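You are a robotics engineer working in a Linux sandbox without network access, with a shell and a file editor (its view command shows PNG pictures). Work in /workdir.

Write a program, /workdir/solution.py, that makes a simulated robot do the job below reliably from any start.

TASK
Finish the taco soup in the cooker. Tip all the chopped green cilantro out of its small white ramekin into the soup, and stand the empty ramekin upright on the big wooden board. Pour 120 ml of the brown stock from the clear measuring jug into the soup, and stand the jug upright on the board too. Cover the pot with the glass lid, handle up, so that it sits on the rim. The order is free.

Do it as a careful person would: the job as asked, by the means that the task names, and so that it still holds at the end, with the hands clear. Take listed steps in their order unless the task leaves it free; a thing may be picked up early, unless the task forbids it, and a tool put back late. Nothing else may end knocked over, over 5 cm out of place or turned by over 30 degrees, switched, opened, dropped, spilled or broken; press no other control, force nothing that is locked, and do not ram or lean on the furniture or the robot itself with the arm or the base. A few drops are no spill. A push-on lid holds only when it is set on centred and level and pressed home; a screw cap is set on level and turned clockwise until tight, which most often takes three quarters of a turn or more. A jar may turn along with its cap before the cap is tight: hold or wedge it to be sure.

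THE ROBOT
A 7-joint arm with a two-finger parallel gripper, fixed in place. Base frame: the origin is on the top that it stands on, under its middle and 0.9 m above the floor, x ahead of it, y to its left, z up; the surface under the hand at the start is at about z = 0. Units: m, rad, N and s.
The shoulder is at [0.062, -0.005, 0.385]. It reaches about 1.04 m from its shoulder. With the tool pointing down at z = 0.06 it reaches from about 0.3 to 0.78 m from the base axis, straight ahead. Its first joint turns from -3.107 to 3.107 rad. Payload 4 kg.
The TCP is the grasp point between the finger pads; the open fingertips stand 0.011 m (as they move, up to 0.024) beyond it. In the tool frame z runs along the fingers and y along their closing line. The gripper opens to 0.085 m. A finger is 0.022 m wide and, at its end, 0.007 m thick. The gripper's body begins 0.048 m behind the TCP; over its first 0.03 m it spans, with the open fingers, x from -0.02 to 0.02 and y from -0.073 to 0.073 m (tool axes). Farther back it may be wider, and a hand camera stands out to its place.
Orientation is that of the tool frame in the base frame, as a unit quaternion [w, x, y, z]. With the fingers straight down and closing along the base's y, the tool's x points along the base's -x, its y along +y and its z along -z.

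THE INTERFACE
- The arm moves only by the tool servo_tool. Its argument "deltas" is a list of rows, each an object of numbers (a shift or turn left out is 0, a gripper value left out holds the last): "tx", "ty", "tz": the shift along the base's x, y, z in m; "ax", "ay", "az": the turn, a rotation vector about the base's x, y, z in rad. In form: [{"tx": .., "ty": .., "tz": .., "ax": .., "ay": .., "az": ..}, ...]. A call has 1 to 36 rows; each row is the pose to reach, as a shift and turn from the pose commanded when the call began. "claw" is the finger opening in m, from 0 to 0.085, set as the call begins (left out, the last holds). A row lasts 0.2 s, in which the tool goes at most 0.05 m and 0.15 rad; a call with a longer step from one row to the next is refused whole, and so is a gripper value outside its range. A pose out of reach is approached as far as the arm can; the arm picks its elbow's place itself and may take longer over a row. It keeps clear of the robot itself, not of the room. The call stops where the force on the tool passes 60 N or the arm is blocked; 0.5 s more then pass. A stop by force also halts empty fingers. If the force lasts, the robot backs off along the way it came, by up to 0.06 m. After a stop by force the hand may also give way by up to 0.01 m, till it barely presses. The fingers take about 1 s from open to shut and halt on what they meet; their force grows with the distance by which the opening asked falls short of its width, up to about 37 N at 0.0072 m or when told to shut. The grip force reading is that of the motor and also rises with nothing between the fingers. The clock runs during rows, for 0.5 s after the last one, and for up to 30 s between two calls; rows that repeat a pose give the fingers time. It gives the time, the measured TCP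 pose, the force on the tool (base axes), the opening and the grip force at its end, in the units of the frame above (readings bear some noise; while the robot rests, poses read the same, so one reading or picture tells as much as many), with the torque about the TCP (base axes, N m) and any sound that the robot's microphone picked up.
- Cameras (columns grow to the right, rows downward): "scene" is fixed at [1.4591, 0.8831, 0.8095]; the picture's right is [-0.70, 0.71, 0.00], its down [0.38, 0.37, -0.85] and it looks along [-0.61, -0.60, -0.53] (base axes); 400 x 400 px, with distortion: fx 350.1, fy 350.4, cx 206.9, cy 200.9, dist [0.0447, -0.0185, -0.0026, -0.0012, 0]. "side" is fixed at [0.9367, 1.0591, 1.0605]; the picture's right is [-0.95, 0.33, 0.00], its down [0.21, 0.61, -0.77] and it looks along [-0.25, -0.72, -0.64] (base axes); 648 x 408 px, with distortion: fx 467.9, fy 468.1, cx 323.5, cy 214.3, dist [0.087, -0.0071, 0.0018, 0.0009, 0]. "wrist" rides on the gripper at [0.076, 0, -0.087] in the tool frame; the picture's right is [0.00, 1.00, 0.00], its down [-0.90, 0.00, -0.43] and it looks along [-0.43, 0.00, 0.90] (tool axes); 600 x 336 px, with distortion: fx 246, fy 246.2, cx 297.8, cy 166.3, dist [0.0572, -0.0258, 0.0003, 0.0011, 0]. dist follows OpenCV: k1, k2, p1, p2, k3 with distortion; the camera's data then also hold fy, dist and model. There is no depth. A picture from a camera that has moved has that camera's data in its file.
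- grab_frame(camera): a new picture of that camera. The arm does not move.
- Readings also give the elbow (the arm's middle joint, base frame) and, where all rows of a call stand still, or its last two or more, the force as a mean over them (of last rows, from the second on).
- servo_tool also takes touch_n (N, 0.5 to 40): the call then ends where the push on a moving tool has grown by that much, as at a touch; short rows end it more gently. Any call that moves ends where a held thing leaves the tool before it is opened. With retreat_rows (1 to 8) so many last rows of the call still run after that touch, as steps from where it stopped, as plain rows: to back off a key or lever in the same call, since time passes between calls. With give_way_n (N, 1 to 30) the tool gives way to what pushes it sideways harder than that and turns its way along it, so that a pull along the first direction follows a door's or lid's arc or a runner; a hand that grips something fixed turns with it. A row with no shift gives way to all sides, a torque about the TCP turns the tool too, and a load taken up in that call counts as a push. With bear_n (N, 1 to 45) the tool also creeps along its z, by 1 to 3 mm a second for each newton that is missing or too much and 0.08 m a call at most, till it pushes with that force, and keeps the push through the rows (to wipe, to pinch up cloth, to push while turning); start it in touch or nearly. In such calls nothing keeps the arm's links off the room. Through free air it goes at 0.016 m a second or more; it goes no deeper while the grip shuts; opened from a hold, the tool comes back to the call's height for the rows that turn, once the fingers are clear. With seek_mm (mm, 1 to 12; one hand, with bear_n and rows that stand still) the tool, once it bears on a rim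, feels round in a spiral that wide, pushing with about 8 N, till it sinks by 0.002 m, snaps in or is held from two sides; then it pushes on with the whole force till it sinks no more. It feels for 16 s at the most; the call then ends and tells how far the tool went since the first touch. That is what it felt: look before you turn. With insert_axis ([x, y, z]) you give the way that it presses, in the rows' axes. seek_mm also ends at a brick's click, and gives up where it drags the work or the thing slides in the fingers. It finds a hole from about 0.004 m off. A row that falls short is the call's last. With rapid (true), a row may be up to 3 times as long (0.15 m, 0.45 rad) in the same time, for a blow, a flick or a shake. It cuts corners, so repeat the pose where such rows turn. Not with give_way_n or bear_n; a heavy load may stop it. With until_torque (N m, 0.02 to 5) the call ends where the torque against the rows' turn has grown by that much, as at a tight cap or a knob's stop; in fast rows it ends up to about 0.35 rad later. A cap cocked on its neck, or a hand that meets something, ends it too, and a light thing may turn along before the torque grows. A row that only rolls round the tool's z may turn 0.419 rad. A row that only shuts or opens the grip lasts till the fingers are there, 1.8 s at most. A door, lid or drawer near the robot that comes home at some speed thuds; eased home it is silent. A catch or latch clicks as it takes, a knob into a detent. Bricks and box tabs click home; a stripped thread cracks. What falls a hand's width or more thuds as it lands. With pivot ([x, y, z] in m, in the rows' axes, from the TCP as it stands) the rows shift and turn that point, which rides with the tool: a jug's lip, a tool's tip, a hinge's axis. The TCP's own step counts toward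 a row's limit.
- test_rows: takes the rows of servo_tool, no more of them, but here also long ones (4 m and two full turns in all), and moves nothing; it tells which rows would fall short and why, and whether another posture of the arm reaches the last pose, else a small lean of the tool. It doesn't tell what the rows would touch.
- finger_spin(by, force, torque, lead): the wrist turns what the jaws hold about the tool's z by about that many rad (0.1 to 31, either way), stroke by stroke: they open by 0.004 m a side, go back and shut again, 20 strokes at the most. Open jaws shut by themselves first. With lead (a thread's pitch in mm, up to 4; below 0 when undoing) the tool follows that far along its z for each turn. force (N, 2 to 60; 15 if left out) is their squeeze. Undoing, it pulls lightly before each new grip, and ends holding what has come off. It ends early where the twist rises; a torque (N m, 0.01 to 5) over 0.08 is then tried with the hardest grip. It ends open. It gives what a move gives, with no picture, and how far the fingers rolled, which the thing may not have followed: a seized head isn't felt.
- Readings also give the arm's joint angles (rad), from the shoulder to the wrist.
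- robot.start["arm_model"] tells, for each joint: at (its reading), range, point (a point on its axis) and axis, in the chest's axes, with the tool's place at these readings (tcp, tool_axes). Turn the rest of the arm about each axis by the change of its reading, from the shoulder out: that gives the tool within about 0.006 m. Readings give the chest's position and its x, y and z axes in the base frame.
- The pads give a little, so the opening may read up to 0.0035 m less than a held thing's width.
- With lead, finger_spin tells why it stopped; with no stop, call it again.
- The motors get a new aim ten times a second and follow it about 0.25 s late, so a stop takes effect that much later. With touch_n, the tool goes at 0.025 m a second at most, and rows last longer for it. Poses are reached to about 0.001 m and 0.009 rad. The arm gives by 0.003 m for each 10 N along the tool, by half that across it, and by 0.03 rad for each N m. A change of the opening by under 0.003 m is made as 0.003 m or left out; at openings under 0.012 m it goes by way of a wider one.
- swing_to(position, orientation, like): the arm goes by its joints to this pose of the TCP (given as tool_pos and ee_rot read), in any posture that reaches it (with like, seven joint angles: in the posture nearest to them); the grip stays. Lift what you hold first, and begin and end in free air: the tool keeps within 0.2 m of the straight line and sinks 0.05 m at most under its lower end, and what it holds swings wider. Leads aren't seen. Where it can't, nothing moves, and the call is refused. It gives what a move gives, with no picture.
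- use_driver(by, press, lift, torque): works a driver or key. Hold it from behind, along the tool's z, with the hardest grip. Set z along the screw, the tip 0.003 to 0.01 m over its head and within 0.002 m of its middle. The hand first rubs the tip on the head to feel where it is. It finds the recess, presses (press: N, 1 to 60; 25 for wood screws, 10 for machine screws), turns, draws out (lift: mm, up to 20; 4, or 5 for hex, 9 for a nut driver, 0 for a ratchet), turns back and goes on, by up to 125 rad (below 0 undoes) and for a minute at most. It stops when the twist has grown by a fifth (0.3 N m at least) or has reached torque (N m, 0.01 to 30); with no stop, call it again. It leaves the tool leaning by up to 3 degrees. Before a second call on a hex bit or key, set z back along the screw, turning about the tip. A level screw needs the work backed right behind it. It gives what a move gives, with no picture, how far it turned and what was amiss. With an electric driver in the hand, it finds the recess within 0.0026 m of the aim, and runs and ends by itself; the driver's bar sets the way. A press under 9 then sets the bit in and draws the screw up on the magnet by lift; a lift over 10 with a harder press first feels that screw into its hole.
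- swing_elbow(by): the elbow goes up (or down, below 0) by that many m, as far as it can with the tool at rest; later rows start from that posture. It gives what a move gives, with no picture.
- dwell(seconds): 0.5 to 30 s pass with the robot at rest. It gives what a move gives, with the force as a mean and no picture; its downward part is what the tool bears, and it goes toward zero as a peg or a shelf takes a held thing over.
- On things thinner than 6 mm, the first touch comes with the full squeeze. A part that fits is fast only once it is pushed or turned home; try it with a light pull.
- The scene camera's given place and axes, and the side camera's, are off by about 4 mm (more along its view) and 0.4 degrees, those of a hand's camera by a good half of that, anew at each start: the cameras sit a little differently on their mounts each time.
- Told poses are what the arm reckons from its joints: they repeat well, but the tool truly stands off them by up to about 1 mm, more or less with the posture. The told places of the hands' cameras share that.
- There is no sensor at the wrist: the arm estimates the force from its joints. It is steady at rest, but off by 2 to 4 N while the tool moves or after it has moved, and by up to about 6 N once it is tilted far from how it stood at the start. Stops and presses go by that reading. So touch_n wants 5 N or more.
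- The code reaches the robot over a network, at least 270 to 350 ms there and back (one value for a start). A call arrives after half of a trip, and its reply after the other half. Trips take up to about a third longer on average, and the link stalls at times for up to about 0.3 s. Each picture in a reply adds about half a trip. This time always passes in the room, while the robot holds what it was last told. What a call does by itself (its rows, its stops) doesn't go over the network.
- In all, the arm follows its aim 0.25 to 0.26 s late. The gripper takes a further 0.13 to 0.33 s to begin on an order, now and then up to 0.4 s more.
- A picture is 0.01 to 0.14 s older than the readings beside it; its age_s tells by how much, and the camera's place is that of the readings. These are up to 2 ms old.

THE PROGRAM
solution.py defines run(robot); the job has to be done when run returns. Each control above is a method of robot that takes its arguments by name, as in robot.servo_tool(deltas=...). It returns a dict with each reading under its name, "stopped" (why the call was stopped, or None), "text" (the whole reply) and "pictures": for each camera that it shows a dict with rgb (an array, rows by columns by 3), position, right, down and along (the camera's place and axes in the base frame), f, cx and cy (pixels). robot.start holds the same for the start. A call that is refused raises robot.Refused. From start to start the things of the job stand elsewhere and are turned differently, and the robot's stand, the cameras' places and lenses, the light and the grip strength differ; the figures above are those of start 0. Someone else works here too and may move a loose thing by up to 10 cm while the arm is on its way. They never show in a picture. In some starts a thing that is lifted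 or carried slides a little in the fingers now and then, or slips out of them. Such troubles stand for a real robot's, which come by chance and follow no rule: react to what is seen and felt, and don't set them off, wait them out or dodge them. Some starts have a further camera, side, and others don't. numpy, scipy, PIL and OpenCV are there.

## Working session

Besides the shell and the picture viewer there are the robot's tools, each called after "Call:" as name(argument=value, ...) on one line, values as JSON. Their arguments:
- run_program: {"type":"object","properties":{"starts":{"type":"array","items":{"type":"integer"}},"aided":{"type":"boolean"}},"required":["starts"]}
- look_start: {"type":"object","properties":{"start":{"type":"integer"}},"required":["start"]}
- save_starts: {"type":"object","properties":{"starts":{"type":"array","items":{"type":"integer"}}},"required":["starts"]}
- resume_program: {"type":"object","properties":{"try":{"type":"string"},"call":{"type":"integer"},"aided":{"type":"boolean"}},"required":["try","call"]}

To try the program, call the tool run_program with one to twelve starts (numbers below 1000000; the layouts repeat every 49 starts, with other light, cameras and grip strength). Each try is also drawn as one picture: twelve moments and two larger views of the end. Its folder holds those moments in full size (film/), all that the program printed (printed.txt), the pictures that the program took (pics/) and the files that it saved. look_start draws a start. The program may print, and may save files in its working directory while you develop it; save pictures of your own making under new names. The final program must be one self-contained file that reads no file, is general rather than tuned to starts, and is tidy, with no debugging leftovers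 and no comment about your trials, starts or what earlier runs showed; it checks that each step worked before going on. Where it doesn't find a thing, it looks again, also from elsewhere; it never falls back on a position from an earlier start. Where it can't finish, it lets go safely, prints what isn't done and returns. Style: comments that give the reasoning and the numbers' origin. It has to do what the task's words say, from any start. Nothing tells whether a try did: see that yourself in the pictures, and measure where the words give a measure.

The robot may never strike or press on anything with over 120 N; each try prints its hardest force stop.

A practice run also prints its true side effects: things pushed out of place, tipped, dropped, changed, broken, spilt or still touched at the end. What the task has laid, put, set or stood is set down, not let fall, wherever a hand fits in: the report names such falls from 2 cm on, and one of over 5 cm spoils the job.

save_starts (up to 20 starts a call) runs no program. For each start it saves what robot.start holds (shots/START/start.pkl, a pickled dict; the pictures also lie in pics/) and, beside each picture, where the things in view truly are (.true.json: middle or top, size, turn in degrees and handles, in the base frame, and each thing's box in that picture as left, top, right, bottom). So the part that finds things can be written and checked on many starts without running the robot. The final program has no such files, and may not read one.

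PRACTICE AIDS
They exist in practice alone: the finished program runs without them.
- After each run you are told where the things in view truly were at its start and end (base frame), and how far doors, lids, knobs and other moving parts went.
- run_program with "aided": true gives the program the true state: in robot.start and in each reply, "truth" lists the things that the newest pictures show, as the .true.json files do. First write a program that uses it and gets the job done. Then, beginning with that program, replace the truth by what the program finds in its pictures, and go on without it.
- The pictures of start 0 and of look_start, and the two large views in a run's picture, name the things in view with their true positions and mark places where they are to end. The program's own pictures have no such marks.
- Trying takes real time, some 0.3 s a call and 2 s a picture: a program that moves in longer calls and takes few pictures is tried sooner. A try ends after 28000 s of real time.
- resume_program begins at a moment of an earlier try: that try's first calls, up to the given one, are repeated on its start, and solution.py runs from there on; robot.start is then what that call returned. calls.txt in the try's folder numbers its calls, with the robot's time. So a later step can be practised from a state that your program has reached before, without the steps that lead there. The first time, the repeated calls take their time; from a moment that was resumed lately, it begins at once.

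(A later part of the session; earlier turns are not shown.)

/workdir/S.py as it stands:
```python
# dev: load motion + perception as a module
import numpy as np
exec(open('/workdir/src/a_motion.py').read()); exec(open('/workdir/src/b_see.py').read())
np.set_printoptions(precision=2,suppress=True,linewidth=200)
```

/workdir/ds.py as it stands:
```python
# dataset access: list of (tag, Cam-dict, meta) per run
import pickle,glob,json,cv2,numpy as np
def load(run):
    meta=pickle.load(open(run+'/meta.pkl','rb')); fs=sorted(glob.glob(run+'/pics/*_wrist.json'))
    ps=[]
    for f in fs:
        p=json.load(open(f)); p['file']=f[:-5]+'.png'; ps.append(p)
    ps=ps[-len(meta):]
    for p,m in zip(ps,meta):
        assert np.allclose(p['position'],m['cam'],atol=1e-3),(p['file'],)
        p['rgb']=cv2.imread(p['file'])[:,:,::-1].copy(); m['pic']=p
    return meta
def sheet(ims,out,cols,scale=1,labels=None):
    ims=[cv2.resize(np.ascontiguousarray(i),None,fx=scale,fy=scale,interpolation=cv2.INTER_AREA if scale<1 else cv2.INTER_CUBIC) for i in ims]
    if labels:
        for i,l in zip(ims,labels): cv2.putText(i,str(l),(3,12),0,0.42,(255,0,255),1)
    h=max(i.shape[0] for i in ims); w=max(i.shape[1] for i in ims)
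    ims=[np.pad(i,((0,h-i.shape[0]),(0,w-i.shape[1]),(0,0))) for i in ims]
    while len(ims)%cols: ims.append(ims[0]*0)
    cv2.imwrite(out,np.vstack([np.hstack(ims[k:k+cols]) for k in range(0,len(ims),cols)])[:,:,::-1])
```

Call:
run_program(starts=[4019,4020,4021,4023,4025,4026,4028,4032,4035,4038,4041,4042], aided=false)

```text
start 4019: the program ran to its end; ended at 433 s after 164 calls; force stops 0; side effects: none; picture: runs/023_start4019/film.png
truly, at the start (base frame, m): cilantro ramekin middle [0.769, 0.263, 0.023], turned 20.0 degrees; cooker pot middle [0.6, 0.5, 0.14], turned 0.0 degrees; wooden board middle [0.123, 0.393, 0.016], turned 3.0 degrees; measuring jug middle [0.533, -0.038, 0.073], turned -124.0 degrees; glass lid middle [0.9, 0.02, 0.04], turned 0.0 degrees; cooker pot rim top [0.6, 0.5, 0.193], turned 0.0 degrees
truly, at the end (base frame, m): cilantro ramekin middle [0.207, 0.549, 0.055], turned 45.0 degrees; cooker pot middle [0.6, 0.5, 0.14], turned 0.0 degrees; wooden board middle [0.123, 0.393, 0.016], turned 3.0 degrees; measuring jug middle [0.064, 0.516, 0.105], turned -43.0 degrees; glass lid middle [0.599, 0.501, 0.233], turned 0.0 degrees; cooker pot rim top [0.6, 0.5, 0.193], turned 0.0 degrees; multi-cooker middle [0.601, 0.498, 0.097], turned 0.0 degrees; cooker dial middle [0.567, 0.319, 0.082], turned to 180.0 degrees (shut 0.0, open 180.0)
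truly, parts that move: cooker dial turns from 0 (shut) to 180 (open) degrees: 180 at the start, 180 to 180 on the way, 180 at the end; thermometer needle turns from -115 (shut) to 115 (open) degrees: -0.8 at the start, -0.9 to -0.8 on the way, -0.9 at the end; cilantro stem turns from -100 (shut) to 100 (open) degrees: -0.3 at the start, -0.3 to -0.3 on the way, -0.3 at the end; cilantro stem tip turns from -100 (shut) to 100 (open) degrees: -0.3 at the start, -0.5 to -0.3 on the way, -0.5 at the end; cilantro stem turns from -100 (shut) to 100 (open) degrees: -0.6 at the start, -0.6 to -0.6 on the way, -0.6 at the end; cilantro stem turns from -100 (shut) to 100 (open) degrees: 0.2 at the start, 0.2 to 0.2 on the way, 0.2 at the end; dial turns from 0 (shut) to 355 (open) degrees: 0 at the start, 0 to 0 on the way, 0 at the end

start 4020: the program ran to its end; ended at 551 s after 202 calls; force stops 0; side effects: none; picture: runs/023_start4020/film.png
truly, at the start (base frame, m): cilantro ramekin middle [0.619, 0.123, 0.023], turned 95.0 degrees; cooker pot middle [0.55, -0.15, 0.14], turned 180.0 degrees; wooden board middle [1.027, -0.044, 0.016], turned -177.0 degrees; measuring jug middle [0.875, 0.362, 0.073], turned -49.0 degrees; glass lid middle [0.112, 0.347, 0.04], turned 166.0 degrees; cooker pot rim top [0.55, -0.15, 0.193], turned 180.0 degrees
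truly, at the end (base frame, m): cilantro ramekin middle [0.783, 0.104, 0.055], turned 125.0 degrees; cooker pot middle [0.55, -0.15, 0.14], turned 180.0 degrees; wooden board middle [1.027, -0.044, 0.016], turned -177.0 degrees; measuring jug middle [0.893, -0.159, 0.105], turned -50.0 degrees; glass lid middle [0.55, -0.15, 0.233], turned 0.0 degrees; cooker pot rim top [0.55, -0.15, 0.193], turned 180.0 degrees; multi-cooker middle [0.548, -0.148, 0.097], turned 180.0 degrees; cooker dial middle [0.583, 0.031, 0.082], turned to 180.0 degrees (shut 0.0, open 180.0)
truly, parts that move: cilantro stem turns from -100 (shut) to 100 (open) degrees: -2 at the start, -2 to -2 on the way, -2 at the end; cooker dial turns from 0 (shut) to 180 (open) degrees: 180 at the start, 180 to 180 on the way, 180 at the end; cilantro stem tip turns from -100 (shut) to 100 (open) degrees: -0.3 at the start, -0.9 to -0.3 on the way, -0.9 at the end; thermometer needle turns from -115 (shut) to 115 (open) degrees: -2.9 at the start, -5.4 to -2.9 on the way, -5.4 at the end; cilantro stem tip turns from -100 (shut) to 100 (open) degrees: -0.9 at the start, -0.9 to -0.9 on the way, -0.9 at the end; cilantro stem tip turns from -100 (shut) to 100 (open) degrees: -0.3 at the start, -0.3 to -0.3 on the way, -0.3 at the end; top right island unit drawer slides from 0 (shut) to 475 (open) mm: 0 at the start, 0 to 0 on the way, 0 at the end; second right island unit drawer slides from 0 (shut) to 475 (open) mm: 0 at the start, 0 to 0 on the way, 0 at the end
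Poured about 113 ml of stock, by the level in the jug

start 4021: the program ran to its end; ended at 483 s after 176 calls; force stops 0; side effects: none; picture: runs/023_start4021/film.png
truly, at the start (base frame, m): cilantro ramekin middle [0.539, 0.241, 0.023], turned -32.0 degrees; cooker pot middle [0.6, 0.5, 0.14], turned 0.0 degrees; wooden board middle [0.123, 0.393, 0.016], turned 3.0 degrees; measuring jug middle [0.329, -0.064, 0.073], turned 86.0 degrees; glass lid middle [0.973, -0.038, 0.04], turned 4.0 degrees; cooker pot rim top [0.6, 0.5, 0.193], turned 0.0 degrees
truly, at the end (base frame, m): cilantro ramekin middle [0.232, 0.542, 0.055], turned -3.0 degrees; cooker pot middle [0.6, 0.5, 0.14], turned 0.0 degrees; wooden board middle [0.123, 0.393, 0.016], turned 3.0 degrees; measuring jug middle [0.082, 0.541, 0.105], turned 85.0 degrees; glass lid middle [0.599, 0.502, 0.233], turned 0.0 degrees; cooker pot rim top [0.6, 0.5, 0.193], turned 0.0 degrees; multi-cooker middle [0.601, 0.498, 0.097], turned 0.0 degrees; cooker dial middle [0.567, 0.319, 0.082], turned to 180.0 degrees (shut 0.0, open 180.0)
truly, parts that move: cooker dial turns from 0 (shut) to 180 (open) degrees: 180 at the start, 180 to 180 on the way, 180 at the end; thermometer needle turns from -115 (shut) to 115 (open) degrees: -0.9 at the start, -1.9 to -0.9 on the way, -1.9 at the end; cilantro stem turns from -100 (shut) to 100 (open) degrees: -0.3 at the start, -2 to 0.2 on the way, 0.2 at the end; cilantro stem tip turns from -100 (shut) to 100 (open) degrees: -0.3 at the start, -0.9 to -0 on the way, -0 at the end; cilantro stem tip turns from -100 (shut) to 100 (open) degrees: -0.5 at the start, -0.5 to -0.5 on the way, -0.5 at the end; cilantro stem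 turns from -100 (shut) to 100 (open) degrees: -0.6 at the start, -0.6 to -0.6 on the way, -0.6 at the end; cilantro stem turns from -100 (shut) to 100 (open) degrees: 0.2 at the start, 0.2 to 0.2 on the way, 0.2 at the end; cilantro stem tip turns from -100 (shut) to 100 (open) degrees: -0 at the start, -0 to -0 on the way, -0 at the end
Poured about 115 ml of stock, by the level in the jug

start 4023: the program ran to its end; ended at 523 s after 184 calls; force stops 0; side effects: none; picture: runs/023_start4023/film.png
truly, at the start (base frame, m): cilantro ramekin middle [0.582, 0.189, 0.023], turned 80.0 degrees; cooker pot middle [0.55, 0.5, 0.14], turned 0.0 degrees; wooden board middle [0.073, 0.393, 0.016], turned 3.0 degrees; measuring jug middle [0.541, -0.054, 0.073], turned -13.0 degrees; glass lid middle [0.943, 0.002, 0.04], turned 24.0 degrees; cooker pot rim top [0.55, 0.5, 0.193], turned 0.0 degrees; fluted teaspoon middle [0.289, 0.346, 0.038], turned 69.0 degrees; cooker dial middle [0.517, 0.319, 0.082], turned to 180.0 degrees (shut 0.0, open 180.0)
truly, at the end (base frame, m): cilantro ramekin middle [0.126, 0.542, 0.055], turned 105.0 degrees; cooker pot middle [0.55, 0.5, 0.14], turned 0.0 degrees; wooden board middle [0.073, 0.393, 0.016], turned 3.0 degrees; measuring jug middle [-0.071, 0.547, 0.105], turned 70.0 degrees; glass lid middle [0.55, 0.501, 0.233], turned 0.0 degrees; cooker pot rim top [0.55, 0.5, 0.193], turned 0.0 degrees; multi-cooker middle [0.551, 0.498, 0.097], turned 0.0 degrees
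truly, parts that move: cooker dial turns from 0 (shut) to 180 (open) degrees: 180 at the start, 180 to 180 on the way, 180 at the end; cilantro stem turns from -100 (shut) to 100 (open) degrees: -0.3 at the start, -0.6 to -0.3 on the way, -0.6 at the end; cilantro stem tip turns from -100 (shut) to 100 (open) degrees: -0.3 at the start, -0.5 to -0.3 on the way, -0.5 at the end; thermometer needle turns from -115 (shut) to 115 (open) degrees: -1.6 at the start, -1.9 to -1.6 on the way, -1.9 at the end; cilantro stem turns from -100 (shut) to 100 (open) degrees: -0.6 at the start, -0.6 to -0.6 on the way, -0.6 at the end; cilantro stem turns from -100 (shut) to 100 (open) degrees: 0.2 at the start, 0.2 to 0.2 on the way, 0.2 at the end; cilantro stem tip turns from -100 (shut) to 100 (open) degrees: -0.5 at the start, -0.5 to -0.5 on the way, -0.5 at the end; cilantro stem tip turns from -100 (shut) to 100 (open) degrees: -0 at the start, -0 to -0 on the way, -0 at the end
Poured about 121 ml of stock, by the level in the jug

start 4025: the program ran to its end; ended at 502 s after 186 calls; force stops 0; side effects: none; picture: runs/023_start4025/film.png
truly, at the start (base frame, m): cilantro ramekin middle [0.477, 0.174, 0.023], turned -61.0 degrees; cooker pot middle [0.5, 0.5, 0.14], turned 0.0 degrees; wooden board middle [0.023, 0.393, 0.016], turned 3.0 degrees; measuring jug middle [0.335, -0.082, 0.073], turned -173.0 degrees; glass lid middle [0.983, -0.022, 0.04], turned 13.0 degrees; cooker pot rim top [0.5, 0.5, 0.193], turned 0.0 degrees
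truly, at the end (base frame, m): cilantro ramekin middle [0.087, 0.552, 0.055], turned -76.0 degrees; cooker pot middle [0.5, 0.5, 0.14], turned 0.0 degrees; wooden board middle [0.023, 0.393, 0.016], turned 3.0 degrees; measuring jug middle [-0.086, 0.524, 0.105], turned -131.0 degrees; glass lid middle [0.5, 0.501, 0.233], turned 1.0 degrees; cooker pot rim top [0.5, 0.5, 0.193], turned 0.0 degrees; multi-cooker middle [0.501, 0.498, 0.097], turned 0.0 degrees
truly, parts that move: cooker dial turns from 0 (shut) to 180 (open) degrees: 180 at the start, 180 to 180 on the way, 180 at the end; cilantro stem tip turns from -100 (shut) to 100 (open) degrees: -0.3 at the start, -0.5 to -0.3 on the way, -0.5 at the end; thermometer needle turns from -115 (shut) to 115 (open) degrees: -1.6 at the start, -1.9 to -1.6 on the way, -1.9 at the end; cilantro stem tip turns from -100 (shut) to 100 (open) degrees: -0.5 at the start, -0.5 to -0.5 on the way, -0.5 at the end; cilantro stem tip turns from -100 (shut) to 100 (open) degrees: -0 at the start, -0 to -0 on the way, -0 at the end; cilantro stem turns from -100 (shut) to 100 (open) degrees: 0.2 at the start, 0.2 to 0.2 on the way, 0.2 at the end; cilantro stem turns from -100 (shut) to 100 (open) degrees: -0.6 at the start, -0.6 to -0.6 on the way, -0.6 at the end; cilantro stem turns from -100 (shut) to 100 (open) degrees: 0.2 at the start, -0.6 to 0.2 on the way, -0.6 at the end
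Poured about 131 ml of stock, by the level in the jug

start 4026: the program ran to its end; ended at 487 s after 176 calls; force stops 0; side effects: none; picture: runs/023_start4026/film.png
truly, at the start (base frame, m): cilantro ramekin middle [0.714, 0.246, 0.023], turned -119.0 degrees; cooker pot middle [0.6, 0.5, 0.14], turned 0.0 degrees; wooden board middle [0.123, 0.393, 0.016], turned 3.0 degrees; measuring jug middle [0.588, -0.035, 0.073], turned -161.0 degrees; glass lid middle [0.969, -0.022, 0.04], turned 89.0 degrees; cooker pot rim top [0.6, 0.5, 0.193], turned 0.0 degrees
truly, at the end (base frame, m): cilantro ramekin middle [0.207, 0.546, 0.055], turned -91.0 degrees; cooker pot middle [0.6, 0.5, 0.14], turned 0.0 degrees; wooden board middle [0.123, 0.393, 0.016], turned 3.0 degrees; measuring jug middle [0.05, 0.513, 0.105], turned -134.0 degrees; glass lid middle [0.601, 0.502, 0.233], turned 180.0 degrees; cooker pot rim top [0.6, 0.5, 0.193], turned 0.0 degrees; multi-cooker middle [0.602, 0.498, 0.097], turned 0.0 degrees; cooker dial middle [0.567, 0.319, 0.082], turned to 180.0 degrees (shut 0.0, open 180.0)
truly, parts that move: cooker dial turns from 0 (shut) to 180 (open) degrees: 180 at the start, 180 to 180 on the way, 180 at the end; thermometer needle turns from -115 (shut) to 115 (open) degrees: -0.9 at the start, -1.9 to -0.9 on the way, -1.9 at the end; cilantro stem turns from -100 (shut) to 100 (open) degrees: -0.3 at the start, -0.3 to -0.3 on the way, -0.3 at the end; cilantro stem tip turns from -100 (shut) to 100 (open) degrees: -0.3 at the start, -0.5 to -0.3 on the way, -0.5 at the end; cilantro stem turns from -100 (shut) to 100 (open) degrees: -0.6 at the start, -0.6 to -0.6 on the way, -0.6 at the end;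 cilantro stem turns from -100 (shut) to 100 (open) degrees: 0.2 at the start, 0.2 to 0.2 on the way, 0.2 at the end; cilantro stem tip turns from -100 (shut) to 100 (open) degrees: -0.5 at the start, -0.5 to -0.5 on the way, -0.5 at the end; cilantro stem tip turns from -100 (shut) to 100 (open) degrees: -0 at the start, -0 to -0 on the way, -0 at the end
Poured about 117 ml of stock, by the level in the jug

start 4028: the program ran to its end; ended at 573 s after 213 calls; force stops 0; side effects: none; picture: runs/023_start4028/film.png
truly, at the start (base frame, m): cilantro ramekin middle [0.682, 0.238, 0.023], turned 172.0 degrees; cooker pot middle [0.6, 0.5, 0.14], turned 0.0 degrees; wooden board middle [0.123, 0.393, 0.016], turned 3.0 degrees; measuring jug middle [0.646, -0.03, 0.073], turned 78.0 degrees; glass lid middle [0.918, -0.01, 0.04], turned 6.0 degrees; cooker pot rim top [0.6, 0.5, 0.193], turned 0.0 degrees
truly, at the end (base frame, m): cilantro ramekin middle [0.222, 0.521, 0.055], turned 172.0 degrees; cooker pot middle [0.6, 0.5, 0.14], turned 0.0 degrees; wooden board middle [0.123, 0.393, 0.016], turned 3.0 degrees; measuring jug middle [0.055, 0.534, 0.105], turned 167.0 degrees; glass lid middle [0.6, 0.501, 0.233], turned 0.0 degrees; cooker pot rim top [0.6, 0.5, 0.193], turned 0.0 degrees; multi-cooker middle [0.602, 0.498, 0.097], turned 0.0 degrees; cooker dial middle [0.567, 0.319, 0.082], turned to 180.0 degrees (shut 0.0, open 180.0)
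truly, parts that move: cooker dial turns from 0 (shut) to 180 (open) degrees: 180 at the start, 180 to 180 on the way, 180 at the end; cilantro stem turns from -100 (shut) to 100 (open) degrees: -0.3 at the start, -0.3 to -0.3 on the way, -0.3 at the end; cilantro stem tip turns from -100 (shut) to 100 (open) degrees: -0.3 at the start, -0.5 to -0.2 on the way, -0.5 at the end; thermometer needle turns from -115 (shut) to 115 (open) degrees: -1.5 at the start, -1.8 to -1.5 on the way, -1.8 at the end; dial turns from 0 (shut) to 355 (open) degrees: 0 at the start, 0 to 0 on the way, 0 at the end; cilantro stem tip turns from -100 (shut) to 100 (open) degrees: -0.2 at the start, -0.2 to -0.2 on the way, -0.2 at the end; cilantro stem tip turns from -100 (shut) to 100 (open) degrees: -0.3 at the start, -0.3 to -0.3 on the way, -0.3 at the end; cilantro stem tip turns from -100 (shut) to 100 (open) degrees: -0.5 at the start, -0.5 to -0.5 on the way, -0.5 at the end
Poured about 125 ml of stock, by the level in the jug

start 4032: the program ran to its end; ended at 505 s after 184 calls; force stops 0; side effects: none; picture: runs/023_start4032/film.png
truly, at the start (base frame, m): cilantro ramekin middle [0.609, 0.195, 0.023], turned 48.0 degrees; cooker pot middle [0.55, 0.5, 0.14], turned 0.0 degrees; wooden board middle [0.073, 0.393, 0.016], turned 3.0 degrees; measuring jug middle [0.495, -0.024, 0.073], turned -15.0 degrees; glass lid middle [0.907, -0.009, 0.04], turned 99.0 degrees; cooker pot rim top [0.55, 0.5, 0.193], turned 0.0 degrees
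truly, at the end (base frame, m): cilantro ramekin middle [0.126, 0.541, 0.055], turned 76.0 degrees; cooker pot middle [0.55, 0.5, 0.14], turned 0.0 degrees; wooden board middle [0.073, 0.393, 0.016], turned 3.0 degrees; measuring jug middle [-0.042, 0.542, 0.105], turned 73.0 degrees; glass lid middle [0.551, 0.502, 0.233], turned -180.0 degrees; cooker pot rim top [0.55, 0.5, 0.193], turned 0.0 degrees; multi-cooker middle [0.552, 0.498, 0.097], turned 0.0 degrees; cooker dial middle [0.517, 0.319, 0.082], turned to 180.0 degrees (shut 0.0, open 180.0)
truly, parts that move: cooker dial turns from 0 (shut) to 180 (open) degrees: 180 at the start, 180 to 180 on the way, 180 at the end; cilantro stem turns from -100 (shut) to 100 (open) degrees: -0.3 at the start, -0.6 to -0.3 on the way, -0.6 at the end; cilantro stem tip turns from -100 (shut) to 100 (open) degrees: -0.3 at the start, -0.5 to -0.3 on the way, -0.5 at the end; thermometer needle turns from -115 (shut) to 115 (open) degrees: -1.5 at the start, -1.8 to -1.5 on the way, -1.8 at the end; cilantro stem turns from -100 (shut) to 100 (open) degrees: -0.6 at the start, -0.6 to -0.6 on the way, -0.6 at the end; cilantro stem turns from -100 (shut) to 100 (open) degrees: 0.2 at the start, 0.2 to 0.2 on the way, 0.2 at the end; cilantro stem tip turns from -100 (shut) to 100 (open) degrees: -0.5 at the start, -0.5 to -0.5 on the way, -0.5 at the end; cilantro stem tip turns from -100 (shut) to 100 (open) degrees: -0 at the start, -0 to -0 on the way, -0 at the end
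Poured about 131 ml of stock, by the level in the jug

start 4035: the program ran to its end; ended at 668 s after 256 calls; force stops 0; side effects: spilled 21 ml or g; something was spilt; picture: runs/023_start4035/film.png
truly, at the start (base frame, m): cilantro ramekin middle [0.601, 0.257, 0.023], turned 157.0 degrees; cooker pot middle [0.6, 0.5, 0.14], turned 0.0 degrees; wooden board middle [0.123, 0.393, 0.016], turned 3.0 degrees; measuring jug middle [0.547, 0.029, 0.073], turned -60.0 degrees; glass lid middle [0.988, 0.013, 0.04], turned 177.0 degrees; cooker pot rim top [0.6, 0.5, 0.193], turned 0.0 degrees
truly, at the end (base frame, m): cilantro ramekin middle [0.208, 0.557, 0.055], turned 133.0 degrees; cooker pot middle [0.6, 0.5, 0.14], turned 0.0 degrees; wooden board middle [0.123, 0.393, 0.016], turned 3.0 degrees; measuring jug middle [0.07, 0.56, 0.105], turned 51.0 degrees; glass lid middle [0.601, 0.5, 0.233], turned -179.0 degrees; cooker pot rim top [0.6, 0.5, 0.193], turned 0.0 degrees; multi-cooker middle [0.602, 0.498, 0.097], turned 0.0 degrees
truly, parts that move: cooker dial turns from 0 (shut) to 180 (open) degrees: 180 at the start, 180 to 180 on the way, 180 at the end; thermometer needle turns from -115 (shut) to 115 (open) degrees: -0.8 at the start, -1.8 to -0.8 on the way, -1.8 at the end; cilantro stem turns from -100 (shut) to 100 (open) degrees: -0.3 at the start, -0.6 to 0.2 on the way, 0.2 at the end; cilantro stem tip turns from -100 (shut) to 100 (open) degrees: -0.3 at the start, -0.9 to -0.3 on the way, -0.5 at the end; cilantro stem turns from -100 (shut) to 100 (open) degrees: -0.6 at the start, -0.6 to -0.6 on the way, -0.6 at the end; cilantro stem turns from -100 (shut) to 100 (open) degrees: 0.2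 at the start, 0.2 to 0.2 on the way, 0.2 at the end; cilantro stem tip turns from -100 (shut) to 100 (open) degrees: -0.5 at the start, -0.5 to -0.5 on the way, -0.5 at the end; cilantro stem tip turns from -100 (shut) to 100 (open) degrees: -0 at the start, -0 to -0 on the way, -0 at the end
add_stock: the arm fell short (stopped in row 9: the held thing left the tool; the commanded pose is now the measured one)
Poured about 132 ml of stock, by the level in the jug

start 4038: the program ran to its end; ended at 588 s after 201 calls; force stops 0; side effects: none; picture: runs/023_start4038/film.png
truly, at the start (base frame, m): cilantro ramekin middle [0.638, 0.152, 0.023], turned -130.0 degrees; cooker pot middle [0.55, -0.15, 0.14], turned 180.0 degrees; wooden board middle [1.027, -0.044, 0.016], turned -177.0 degrees; measuring jug middle [0.778, 0.39, 0.073], turned -160.0 degrees; glass lid middle [0.193, 0.341, 0.04], turned -86.0 degrees; cooker pot rim top [0.55, -0.15, 0.193], turned 180.0 degrees; cooker dial middle [0.583, 0.031, 0.082], turned to 180.0 degrees (shut 0.0, open 180.0)
truly, at the end (base frame, m): cilantro ramekin middle [0.893, 0.009, 0.055], turned -129.0 degrees; cooker pot middle [0.55, -0.15, 0.14], turned 180.0 degrees; wooden board middle [1.027, -0.044, 0.016], turned -177.0 degrees; measuring jug middle [0.779, 0.104, 0.105], turned -178.0 degrees; glass lid middle [0.548, -0.15, 0.233], turned 179.0 degrees; cooker pot rim top [0.55, -0.15, 0.193], turned 180.0 degrees; multi-cooker middle [0.548, -0.148, 0.097], turned 180.0 degrees; cooker dial middle [0.583, 0.031, 0.082], turned to 180.0 degrees (shut 0.0, open 180.0)
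truly, parts that move: cooker dial turns from 0 (shut) to 180 (open) degrees: 180 at the start, 180 to 180 on the way, 180 at the end; cilantro stem tip turns from -100 (shut) to 100 (open) degrees: -0.9 at the start, -0.9 to -0.3 on the way, -0.9 at the end; cilantro stem turns from -100 (shut) to 100 (open) degrees: -2 at the start, -2 to -2 on the way, -2 at the end; thermometer needle turns from -115 (shut) to 115 (open) degrees: -9.4 at the start, -9.6 to -9.4 on the way, -9.6 at the end; top right island unit drawer slides from 0 (shut) to 475 (open) mm: 0 at the start, 0 to 0 on the way, 0 at the end; dial turns from 0 (shut) to 355 (open) degrees: 0 at the start, 0 to 0 on the way, 0 at the end
Poured about 111 ml of stock, by the level in the jug

start 4041: the program ran to its end; ended at 514 s after 186 calls; force stops 0; side effects: none; picture: runs/023_start4041/film.png
truly, at the start (base frame, m): cilantro ramekin middle [0.608, 0.168, 0.023], turned 85.0 degrees; cooker pot middle [0.5, 0.5, 0.14], turned 0.0 degrees; wooden board middle [0.023, 0.393, 0.016], turned 3.0 degrees; measuring jug middle [0.324, -0.027, 0.073], turned 142.0 degrees; glass lid middle [0.96, -0.009, 0.04], turned 102.0 degrees; cooker pot rim top [0.5, 0.5, 0.193], turned 0.0 degrees; fluted teaspoon middle [0.239, 0.346, 0.038], turned 69.0 degrees; cilantro leaf middle [0.041, 0.349, 0.037], turned 7.0 degrees; cilantro leaf middle [0.066, 0.321, 0.034], turned -4.0 degrees; cilantro leaf middle [0.036, 0.347, 0.034], turned 56.0 degrees; cilantro leaf middle [0.057, 0.282, 0.044], turned 38.0 degrees; cilantro leaf middle [0.101, 0.271, 0.039], turned 45.0 degrees; cilantro leaf middle [0.007, 0.37, 0.034], turned 65.0 degrees; cilantro leaf middle [0.028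, 0.306, 0.04], turned 53.0 degrees; cilantro leaf middle [0.09, 0.277, 0.033], turned 50.0 degrees; cilantro leaf middle [0.055, 0.278, 0.04], turned -7.0 degrees
truly, at the end (base frame, m): cilantro ramekin middle [0.164, 0.535, 0.055], turned -3.0 degrees; cooker pot middle [0.5, 0.5, 0.14], turned 0.0 degrees; wooden board middle [0.023, 0.393, 0.016], turned 3.0 degrees; measuring jug middle [-0.052, 0.54, 0.105], turned 141.0 degrees; glass lid middle [0.501, 0.501, 0.233], turned -180.0 degrees; cooker pot rim top [0.5, 0.5, 0.193], turned 0.0 degrees; multi-cooker middle [0.502, 0.498, 0.097], turned 0.0 degrees; cooker dial middle [0.467, 0.319, 0.082], turned to 180.0 degrees (shut 0.0, open 180.0)
truly, parts that move: cooker dial turns from 0 (shut) to 180 (open) degrees: 180 at the start, 180 to 180 on the way, 180 at the end; cilantro stem tip turns from -100 (shut) to 100 (open) degrees: -0.3 at the start, -0.5 to -0 on the way, -0.5 at the end; thermometer needle turns from -115 (shut) to 115 (open) degrees: -1.6 at the start, -1.9 to -1.6 on the way, -1.9 at the end; dial turns from 0 (shut) to 355 (open) degrees: 0 at the start, 0 to 0 on the way, 0 at the end; cilantro stem turns from -100 (shut) to 100 (open) degrees: 0.2 at the start, 0.2 to 0.2 on the way, 0.2 at the end; cilantro stem tip turns from -100 (shut) to 100 (open) degrees: -0.5 at the start, -0.5 to -0.5 on the way, -0.5 at the end; cilantro stem tip turns from -100 (shut) to 100 (open) degrees: -0 at the start, -0 to -0 on the way, -0 at the end; cilantro stem turns from -100 (shut) to 100 (open) degrees: 0.2 at the start, 0.2 to 0.2 on the way, 0.2 at the end
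Poured about 119 ml of stock, by the level in the jug

start 4042: the program ran to its end; ended at 553 s after 198 calls; force stops 0; side effects: none; picture: runs/023_start4042/film.png
truly, at the start (base frame, m): cilantro ramekin middle [0.328, 0.078, 0.023], turned -5.0 degrees; cooker pot middle [0.55, -0.15, 0.14], turned 180.0 degrees; wooden board middle [1.027, -0.044, 0.016], turned -177.0 degrees; measuring jug middle [0.908, 0.358, 0.073], turned -128.0 degrees; glass lid middle [0.141, 0.362, 0.04], turned -13.0 degrees; cooker pot rim top [0.55, -0.15, 0.193], turned 180.0 degrees
truly, at the end (base frame, m): cilantro ramekin middle [0.796, 0.098, 0.055], turned 72.0 degrees; cooker pot middle [0.55, -0.15, 0.14], turned 180.0 degrees; wooden board middle [1.027, -0.044, 0.016], turned -177.0 degrees; measuring jug middle [0.875, -0.158, 0.105], turned -128.0 degrees; glass lid middle [0.548, -0.15, 0.233], turned 179.0 degrees; cooker pot rim top [0.55, -0.15, 0.193], turned 180.0 degrees; multi-cooker middle [0.548, -0.148, 0.097], turned 180.0 degrees; cooker dial middle [0.583, 0.031, 0.082], turned to 180.0 degrees (shut 0.0, open 180.0)
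truly, parts that move: cilantro stem tip turns from -100 (shut) to 100 (open) degrees: -0.9 at the start, -0.9 to -0.9 on the way, -0.9 at the end; cilantro stem turns from -100 (shut) to 100 (open) degrees: -2 at the start, -2 to -2 on the way, -2 at the end; cilantro stem tip turns from -100 (shut) to 100 (open) degrees: 0.2 at the start, 0.2 to 0.2 on the way, 0.2 at the end; cooker dial turns from 0 (shut) to 180 (open) degrees: 180 at the start, 180 to 180 on the way, 180 at the end; cilantro stem tip turns from -100 (shut) to 100 (open) degrees: -0.3 at the start, -0.9 to -0.3 on the way, -0.3 at the end; thermometer needle turns from -115 (shut) to 115 (open) degrees: -1.7 at the start, -5.6 to -1.7 on the way, -5.6 at the end; cilantro stem tip turns from -100 (shut) to 100 (open) degrees: -0.3 at the start, -0.3 to -0.3 on the way, -0.3 at the end; top right island unit drawer slides from 0 (shut) to 475 (open) mm: 0 at the start, 0 to 0 on the way, 0 at the end
Poured about 119 ml of stock, by the level in the jug
```

View /workdir/runs/023_start4035/film.png

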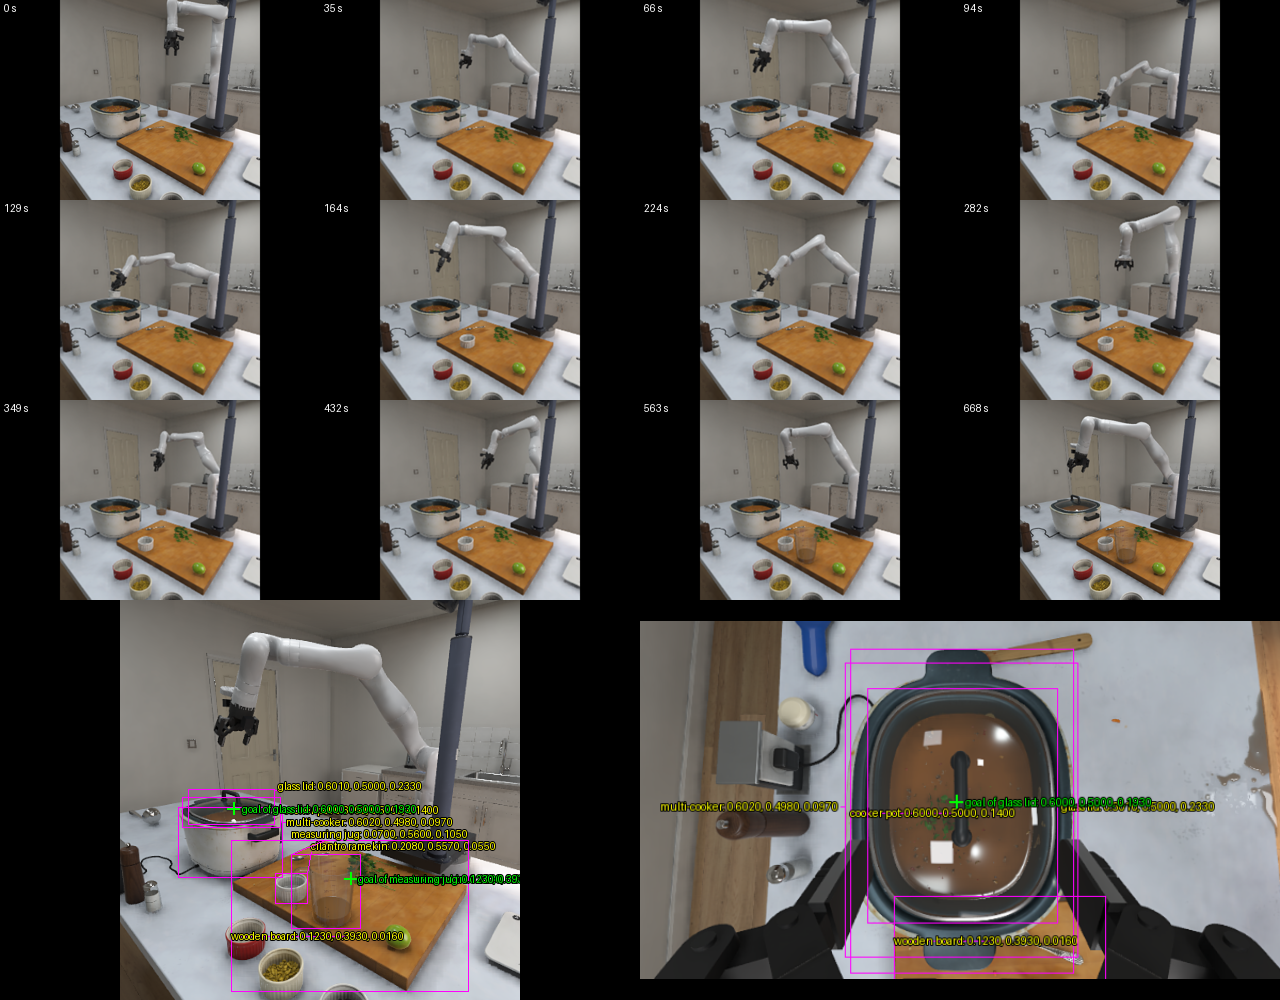

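```bash
cd /workdir && ls runs/023_start4035 runs/023_start4035/pics | head -120; sed -n 60,140p runs/023_start4035/calls.txt | cut -c1-220
```

```text
runs/023_start4035:
calls.txt
film
film.png
pics
printed.txt
solution.py

runs/023_start4035/pics:
000_scene.json
000_scene.png
000_side.json
000_side.png
000_wrist.json
000_wrist.png
003_wrist.json
003_wrist.png
005_wrist.json
005_wrist.png
008_wrist.json
008_wrist.png
010_wrist.json
010_wrist.png
013_wrist.json
013_wrist.png
017_wrist.json
017_wrist.png
023_wrist.json
023_wrist.png
029_wrist.json
029_wrist.png
034_wrist.json
034_wrist.png
039_wrist.json
039_wrist.png
044_wrist.json
044_wrist.png
050_wrist.json
050_wrist.png
058_wrist.json
058_wrist.png
078_wrist.json
078_wrist.png
082_wrist.json
082_wrist.png
087_wrist.json
087_wrist.png
092_wrist.json
092_wrist.png
097_wrist.json
097_wrist.png
104_wrist.json
104_wrist.png
123_wrist.json
123_wrist.png
127_wrist.json
127_wrist.png
132_wrist.json
132_wrist.png
136_wrist.json
136_wrist.png
141_wrist.json
141_wrist.png
146_wrist.json
146_wrist.png
150_wrist.json
150_wrist.png
155_wrist.json
155_wrist.png
160_wrist.json
160_wrist.png
172_wrist.json
172_wrist.png
176_wrist.json
176_wrist.png
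181_wrist.json
181_wrist.png
185_wrist.json
185_wrist.png
190_wrist.json
190_wrist.png
195_wrist.json
195_wrist.png
199_wrist.json
199_wrist.png
203_wrist.json
203_wrist.png
208_wrist.json
208_wrist.png
214_wrist.json
214_wrist.png
231_wrist.json
231_wrist.png
235_wrist.json
235_wrist.png
239_wrist.json
239_wrist.png
244_wrist.json
244_wrist.png
248_wrist.json
248_wrist.png
252_wrist.json
252_wrist.png
257_wrist.json
257_wrist.png
261_wrist.json
261_wrist.png
265_wrist.json
265_wrist.png
278_wrist.json
278_wrist.png
282_wrist.json
282_wrist.png
287_wrist.json
287_wrist.png
293_wrist.json
293_wrist.png
302_wrist.json
302_wrist.png
60 160.6 s swing_to
61 161.6 s servo_tool
62 162.0 s grab_frame
63 163.6 s servo_tool
64 168.2 s swing_to
65 169.2 s servo_tool
66 169.5 s grab_frame
67 170.8 s servo_tool
68 174.2 s swing_to
69 175.3 s servo_tool
70 175.6 s grab_frame
71 182.4 s servo_tool
72 185.9 s swing_to
73 189.3 s servo_tool
74 189.6 s grab_frame
75 192.8 s servo_tool
76 196.0 s servo_tool
77 198.6 s servo_tool
78 200.6 s servo_tool
79 205.4 s servo_tool
80 205.7 s grab_frame
81 210.3 s servo_tool
82 214.7 s servo_tool
83 216.7 s servo_tool
84 220.5 s servo_tool
85 224.3 s servo_tool
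86 228.2 s servo_tool
87 231.0 s servo_tool
88 233.6 s servo_tool
89 236.2 s servo_tool
90 238.3 s servo_tool
91 241.4 s servo_tool
92 243.7 s swing_to
93 246.5 s servo_tool
94 249.1 s servo_tool
95 249.4 s grab_frame
96 252.5 s servo_tool
97 256.0 s swing_to
98 258.6 s servo_tool
99 258.9 s grab_frame
100 262.2 s servo_tool
101 266.4 s swing_to
102 269.4 s servo_tool
103 269.7 s grab_frame
104 273.1 s servo_tool
105 274.8 s swing_to
106 277.9 s servo_tool
107 278.2 s grab_frame
108 281.6 s servo_tool
109 290.0 s swing_to
110 293.0 s servo_tool
111 293.4 s grab_frame
112 296.9 s servo_tool
113 301.5 s swing_to
114 302.5 s servo_tool
115 302.9 s grab_frame
116 304.5 s servo_tool
117 310.0 s swing_to
118 311.0 s servo_tool
119 311.3 s grab_frame
120 312.8 s servo_tool
121 316.1 s swing_to
122 317.1 s servo_tool
123 317.4 s grab_frame
124 323.0 s servo_tool
125 326.4 s swing_to
126 329.6 s servo_tool
127 330.0 s grab_frame
128 333.3 s servo_tool
129 336.5 s servo_tool
130 339.4 s servo_tool
131 341.4 s servo_tool
132 343.9 s servo_tool
133 346.5 s servo_tool
134 348.5 s servo_tool
135 350.5 s swing_to
136 353.3 s servo_tool
137 355.9 s servo_tool
138 356.2 s grab_frame
139 359.6 s servo_tool
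140 361.1 s swing_to
```

```bash
cd /workdir && cat lv.py && python3 lv.py runs/023_start*
```

```text
# offline: level readings of a clean run
import sys,glob,json,cv2
from S import *
from ds import sheet
def pics(run):
    out=[]
    for f in sorted(glob.glob(run+'/pics/*_wrist.json'))[1:]:
        p=json.load(open(f)); p['rgb']=cv2.imread(f[:-5]+'.png')[:,:,::-1].copy(); p['n']=f.split('/')[-1][:3]; out.append(p)
    return out
def groups(run):
    P=pics(run); mount=calibrate(P[:5]); G=[]
    low=[-0.6<p['along'][2]<-0.42 and p['position'][2]<0.3 and p['down'][2]>0 for p in P]
    for i,p in enumerate(P):
        if not low[i]: continue
        if not low[i-1]:
            s=P[i-1]; e,a=np.array(p['position']),np.array(p['along'])
            d=0.25 if a[2]>-0.5 else 0.27
            cands=[e+a*dd for dd in ((0.25,0.3) if a[2]>-0.5 else (0.27,0.22))]
            es,as_=np.array(s['position']),np.array(s['along'])
            t=min(cands,key=lambda c:norm(np.cross(c-es,as_)))
            foot=np.array([t[0],t[1],BOARD_Z if t[2]>0.066 else 0])
            jug,sh=recognise('jug',View(s,*mount),Thing(foot,0))
            G.append((jug,[]))
        G[-1][1].append(p)
    return mount,G
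if __name__=='__main__':
    for run in sys.argv[1:]:
        mount,G=groups(run); ims=[];labs=[]; txt=[]
        for jug,ps in G:
            r=[]
            for p in ps:
                v=View(p,*mount); ml,sh=stock_in(v,jug); r.append('%.0f(%.2f)'%(ml,sh))
                u,w=v.pixels(jug.foot+0.03*UP).astype(int); ims.append(np.pad(p['rgb'],((80,80),(80,80),(0,0)))[w+20:w+140,u+10:u+150]); labs.append(p['n']+' '+r[-1])
            txt.append(('B ' if jug.foot[2] else 'C ')+' '.join(r))
        print(run.split('_')[-1],' | '.join(txt))
        sheet(ims,'v/lv_%s.png'%run.split('start')[-1],4,2.2,labs)
start4019 C 210(0.68) 207(0.66) 210(0.68)
start4020 C 231(0.74) 224(0.79) 228(0.78) | C 228(0.75) 230(0.75) 219(0.77) | B 105(0.63) 117(0.60) 115(0.59)
start4021 C 293(0.75) 294(0.73) 292(0.72) | B 179(0.62) 177(0.64) 177(0.64)
start4023 C 220(0.62) 221(0.62) 220(0.72) | B 99(0.69) 101(0.68) 96(0.84)
start4025 C 290(0.73) 289(0.73) 284(0.62) | B 162(0.67) 155(0.65) 159(0.68)
start4026 C 257(0.65) 256(0.63) 262(0.67) | B 141(0.57) 146(0.61) 144(0.59)
start4028 C 293(0.60) 294(0.59) 294(0.67) | B 169(0.61) 166(0.62) 175(0.59)
start4032 C 281(0.63) 279(0.61) 286(0.66) | B 150(0.69) 147(0.69) 163(0.69)
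start4035 C 273(0.66) 275(0.67) 275(0.71) | C 249(0.64) 252(0.64) 252(0.71) | B 134(0.63) 131(0.64) 138(0.66)
start4038 C 292(0.66) 294(0.66) 293(0.81) | B 182(0.59) 184(0.61) 185(0.58) | B 183(0.59) 179(0.61) 181(0.57)
start4041 C 260(0.62) 266(0.67) 268(0.69) | B 143(0.63) 150(0.64) 148(0.80)
start4042 C 230(0.87) 226(0.88) 228(0.87) | C 233(0.77) 226(0.85) 226(0.87) | B 105(0.61) 113(0.63)
```

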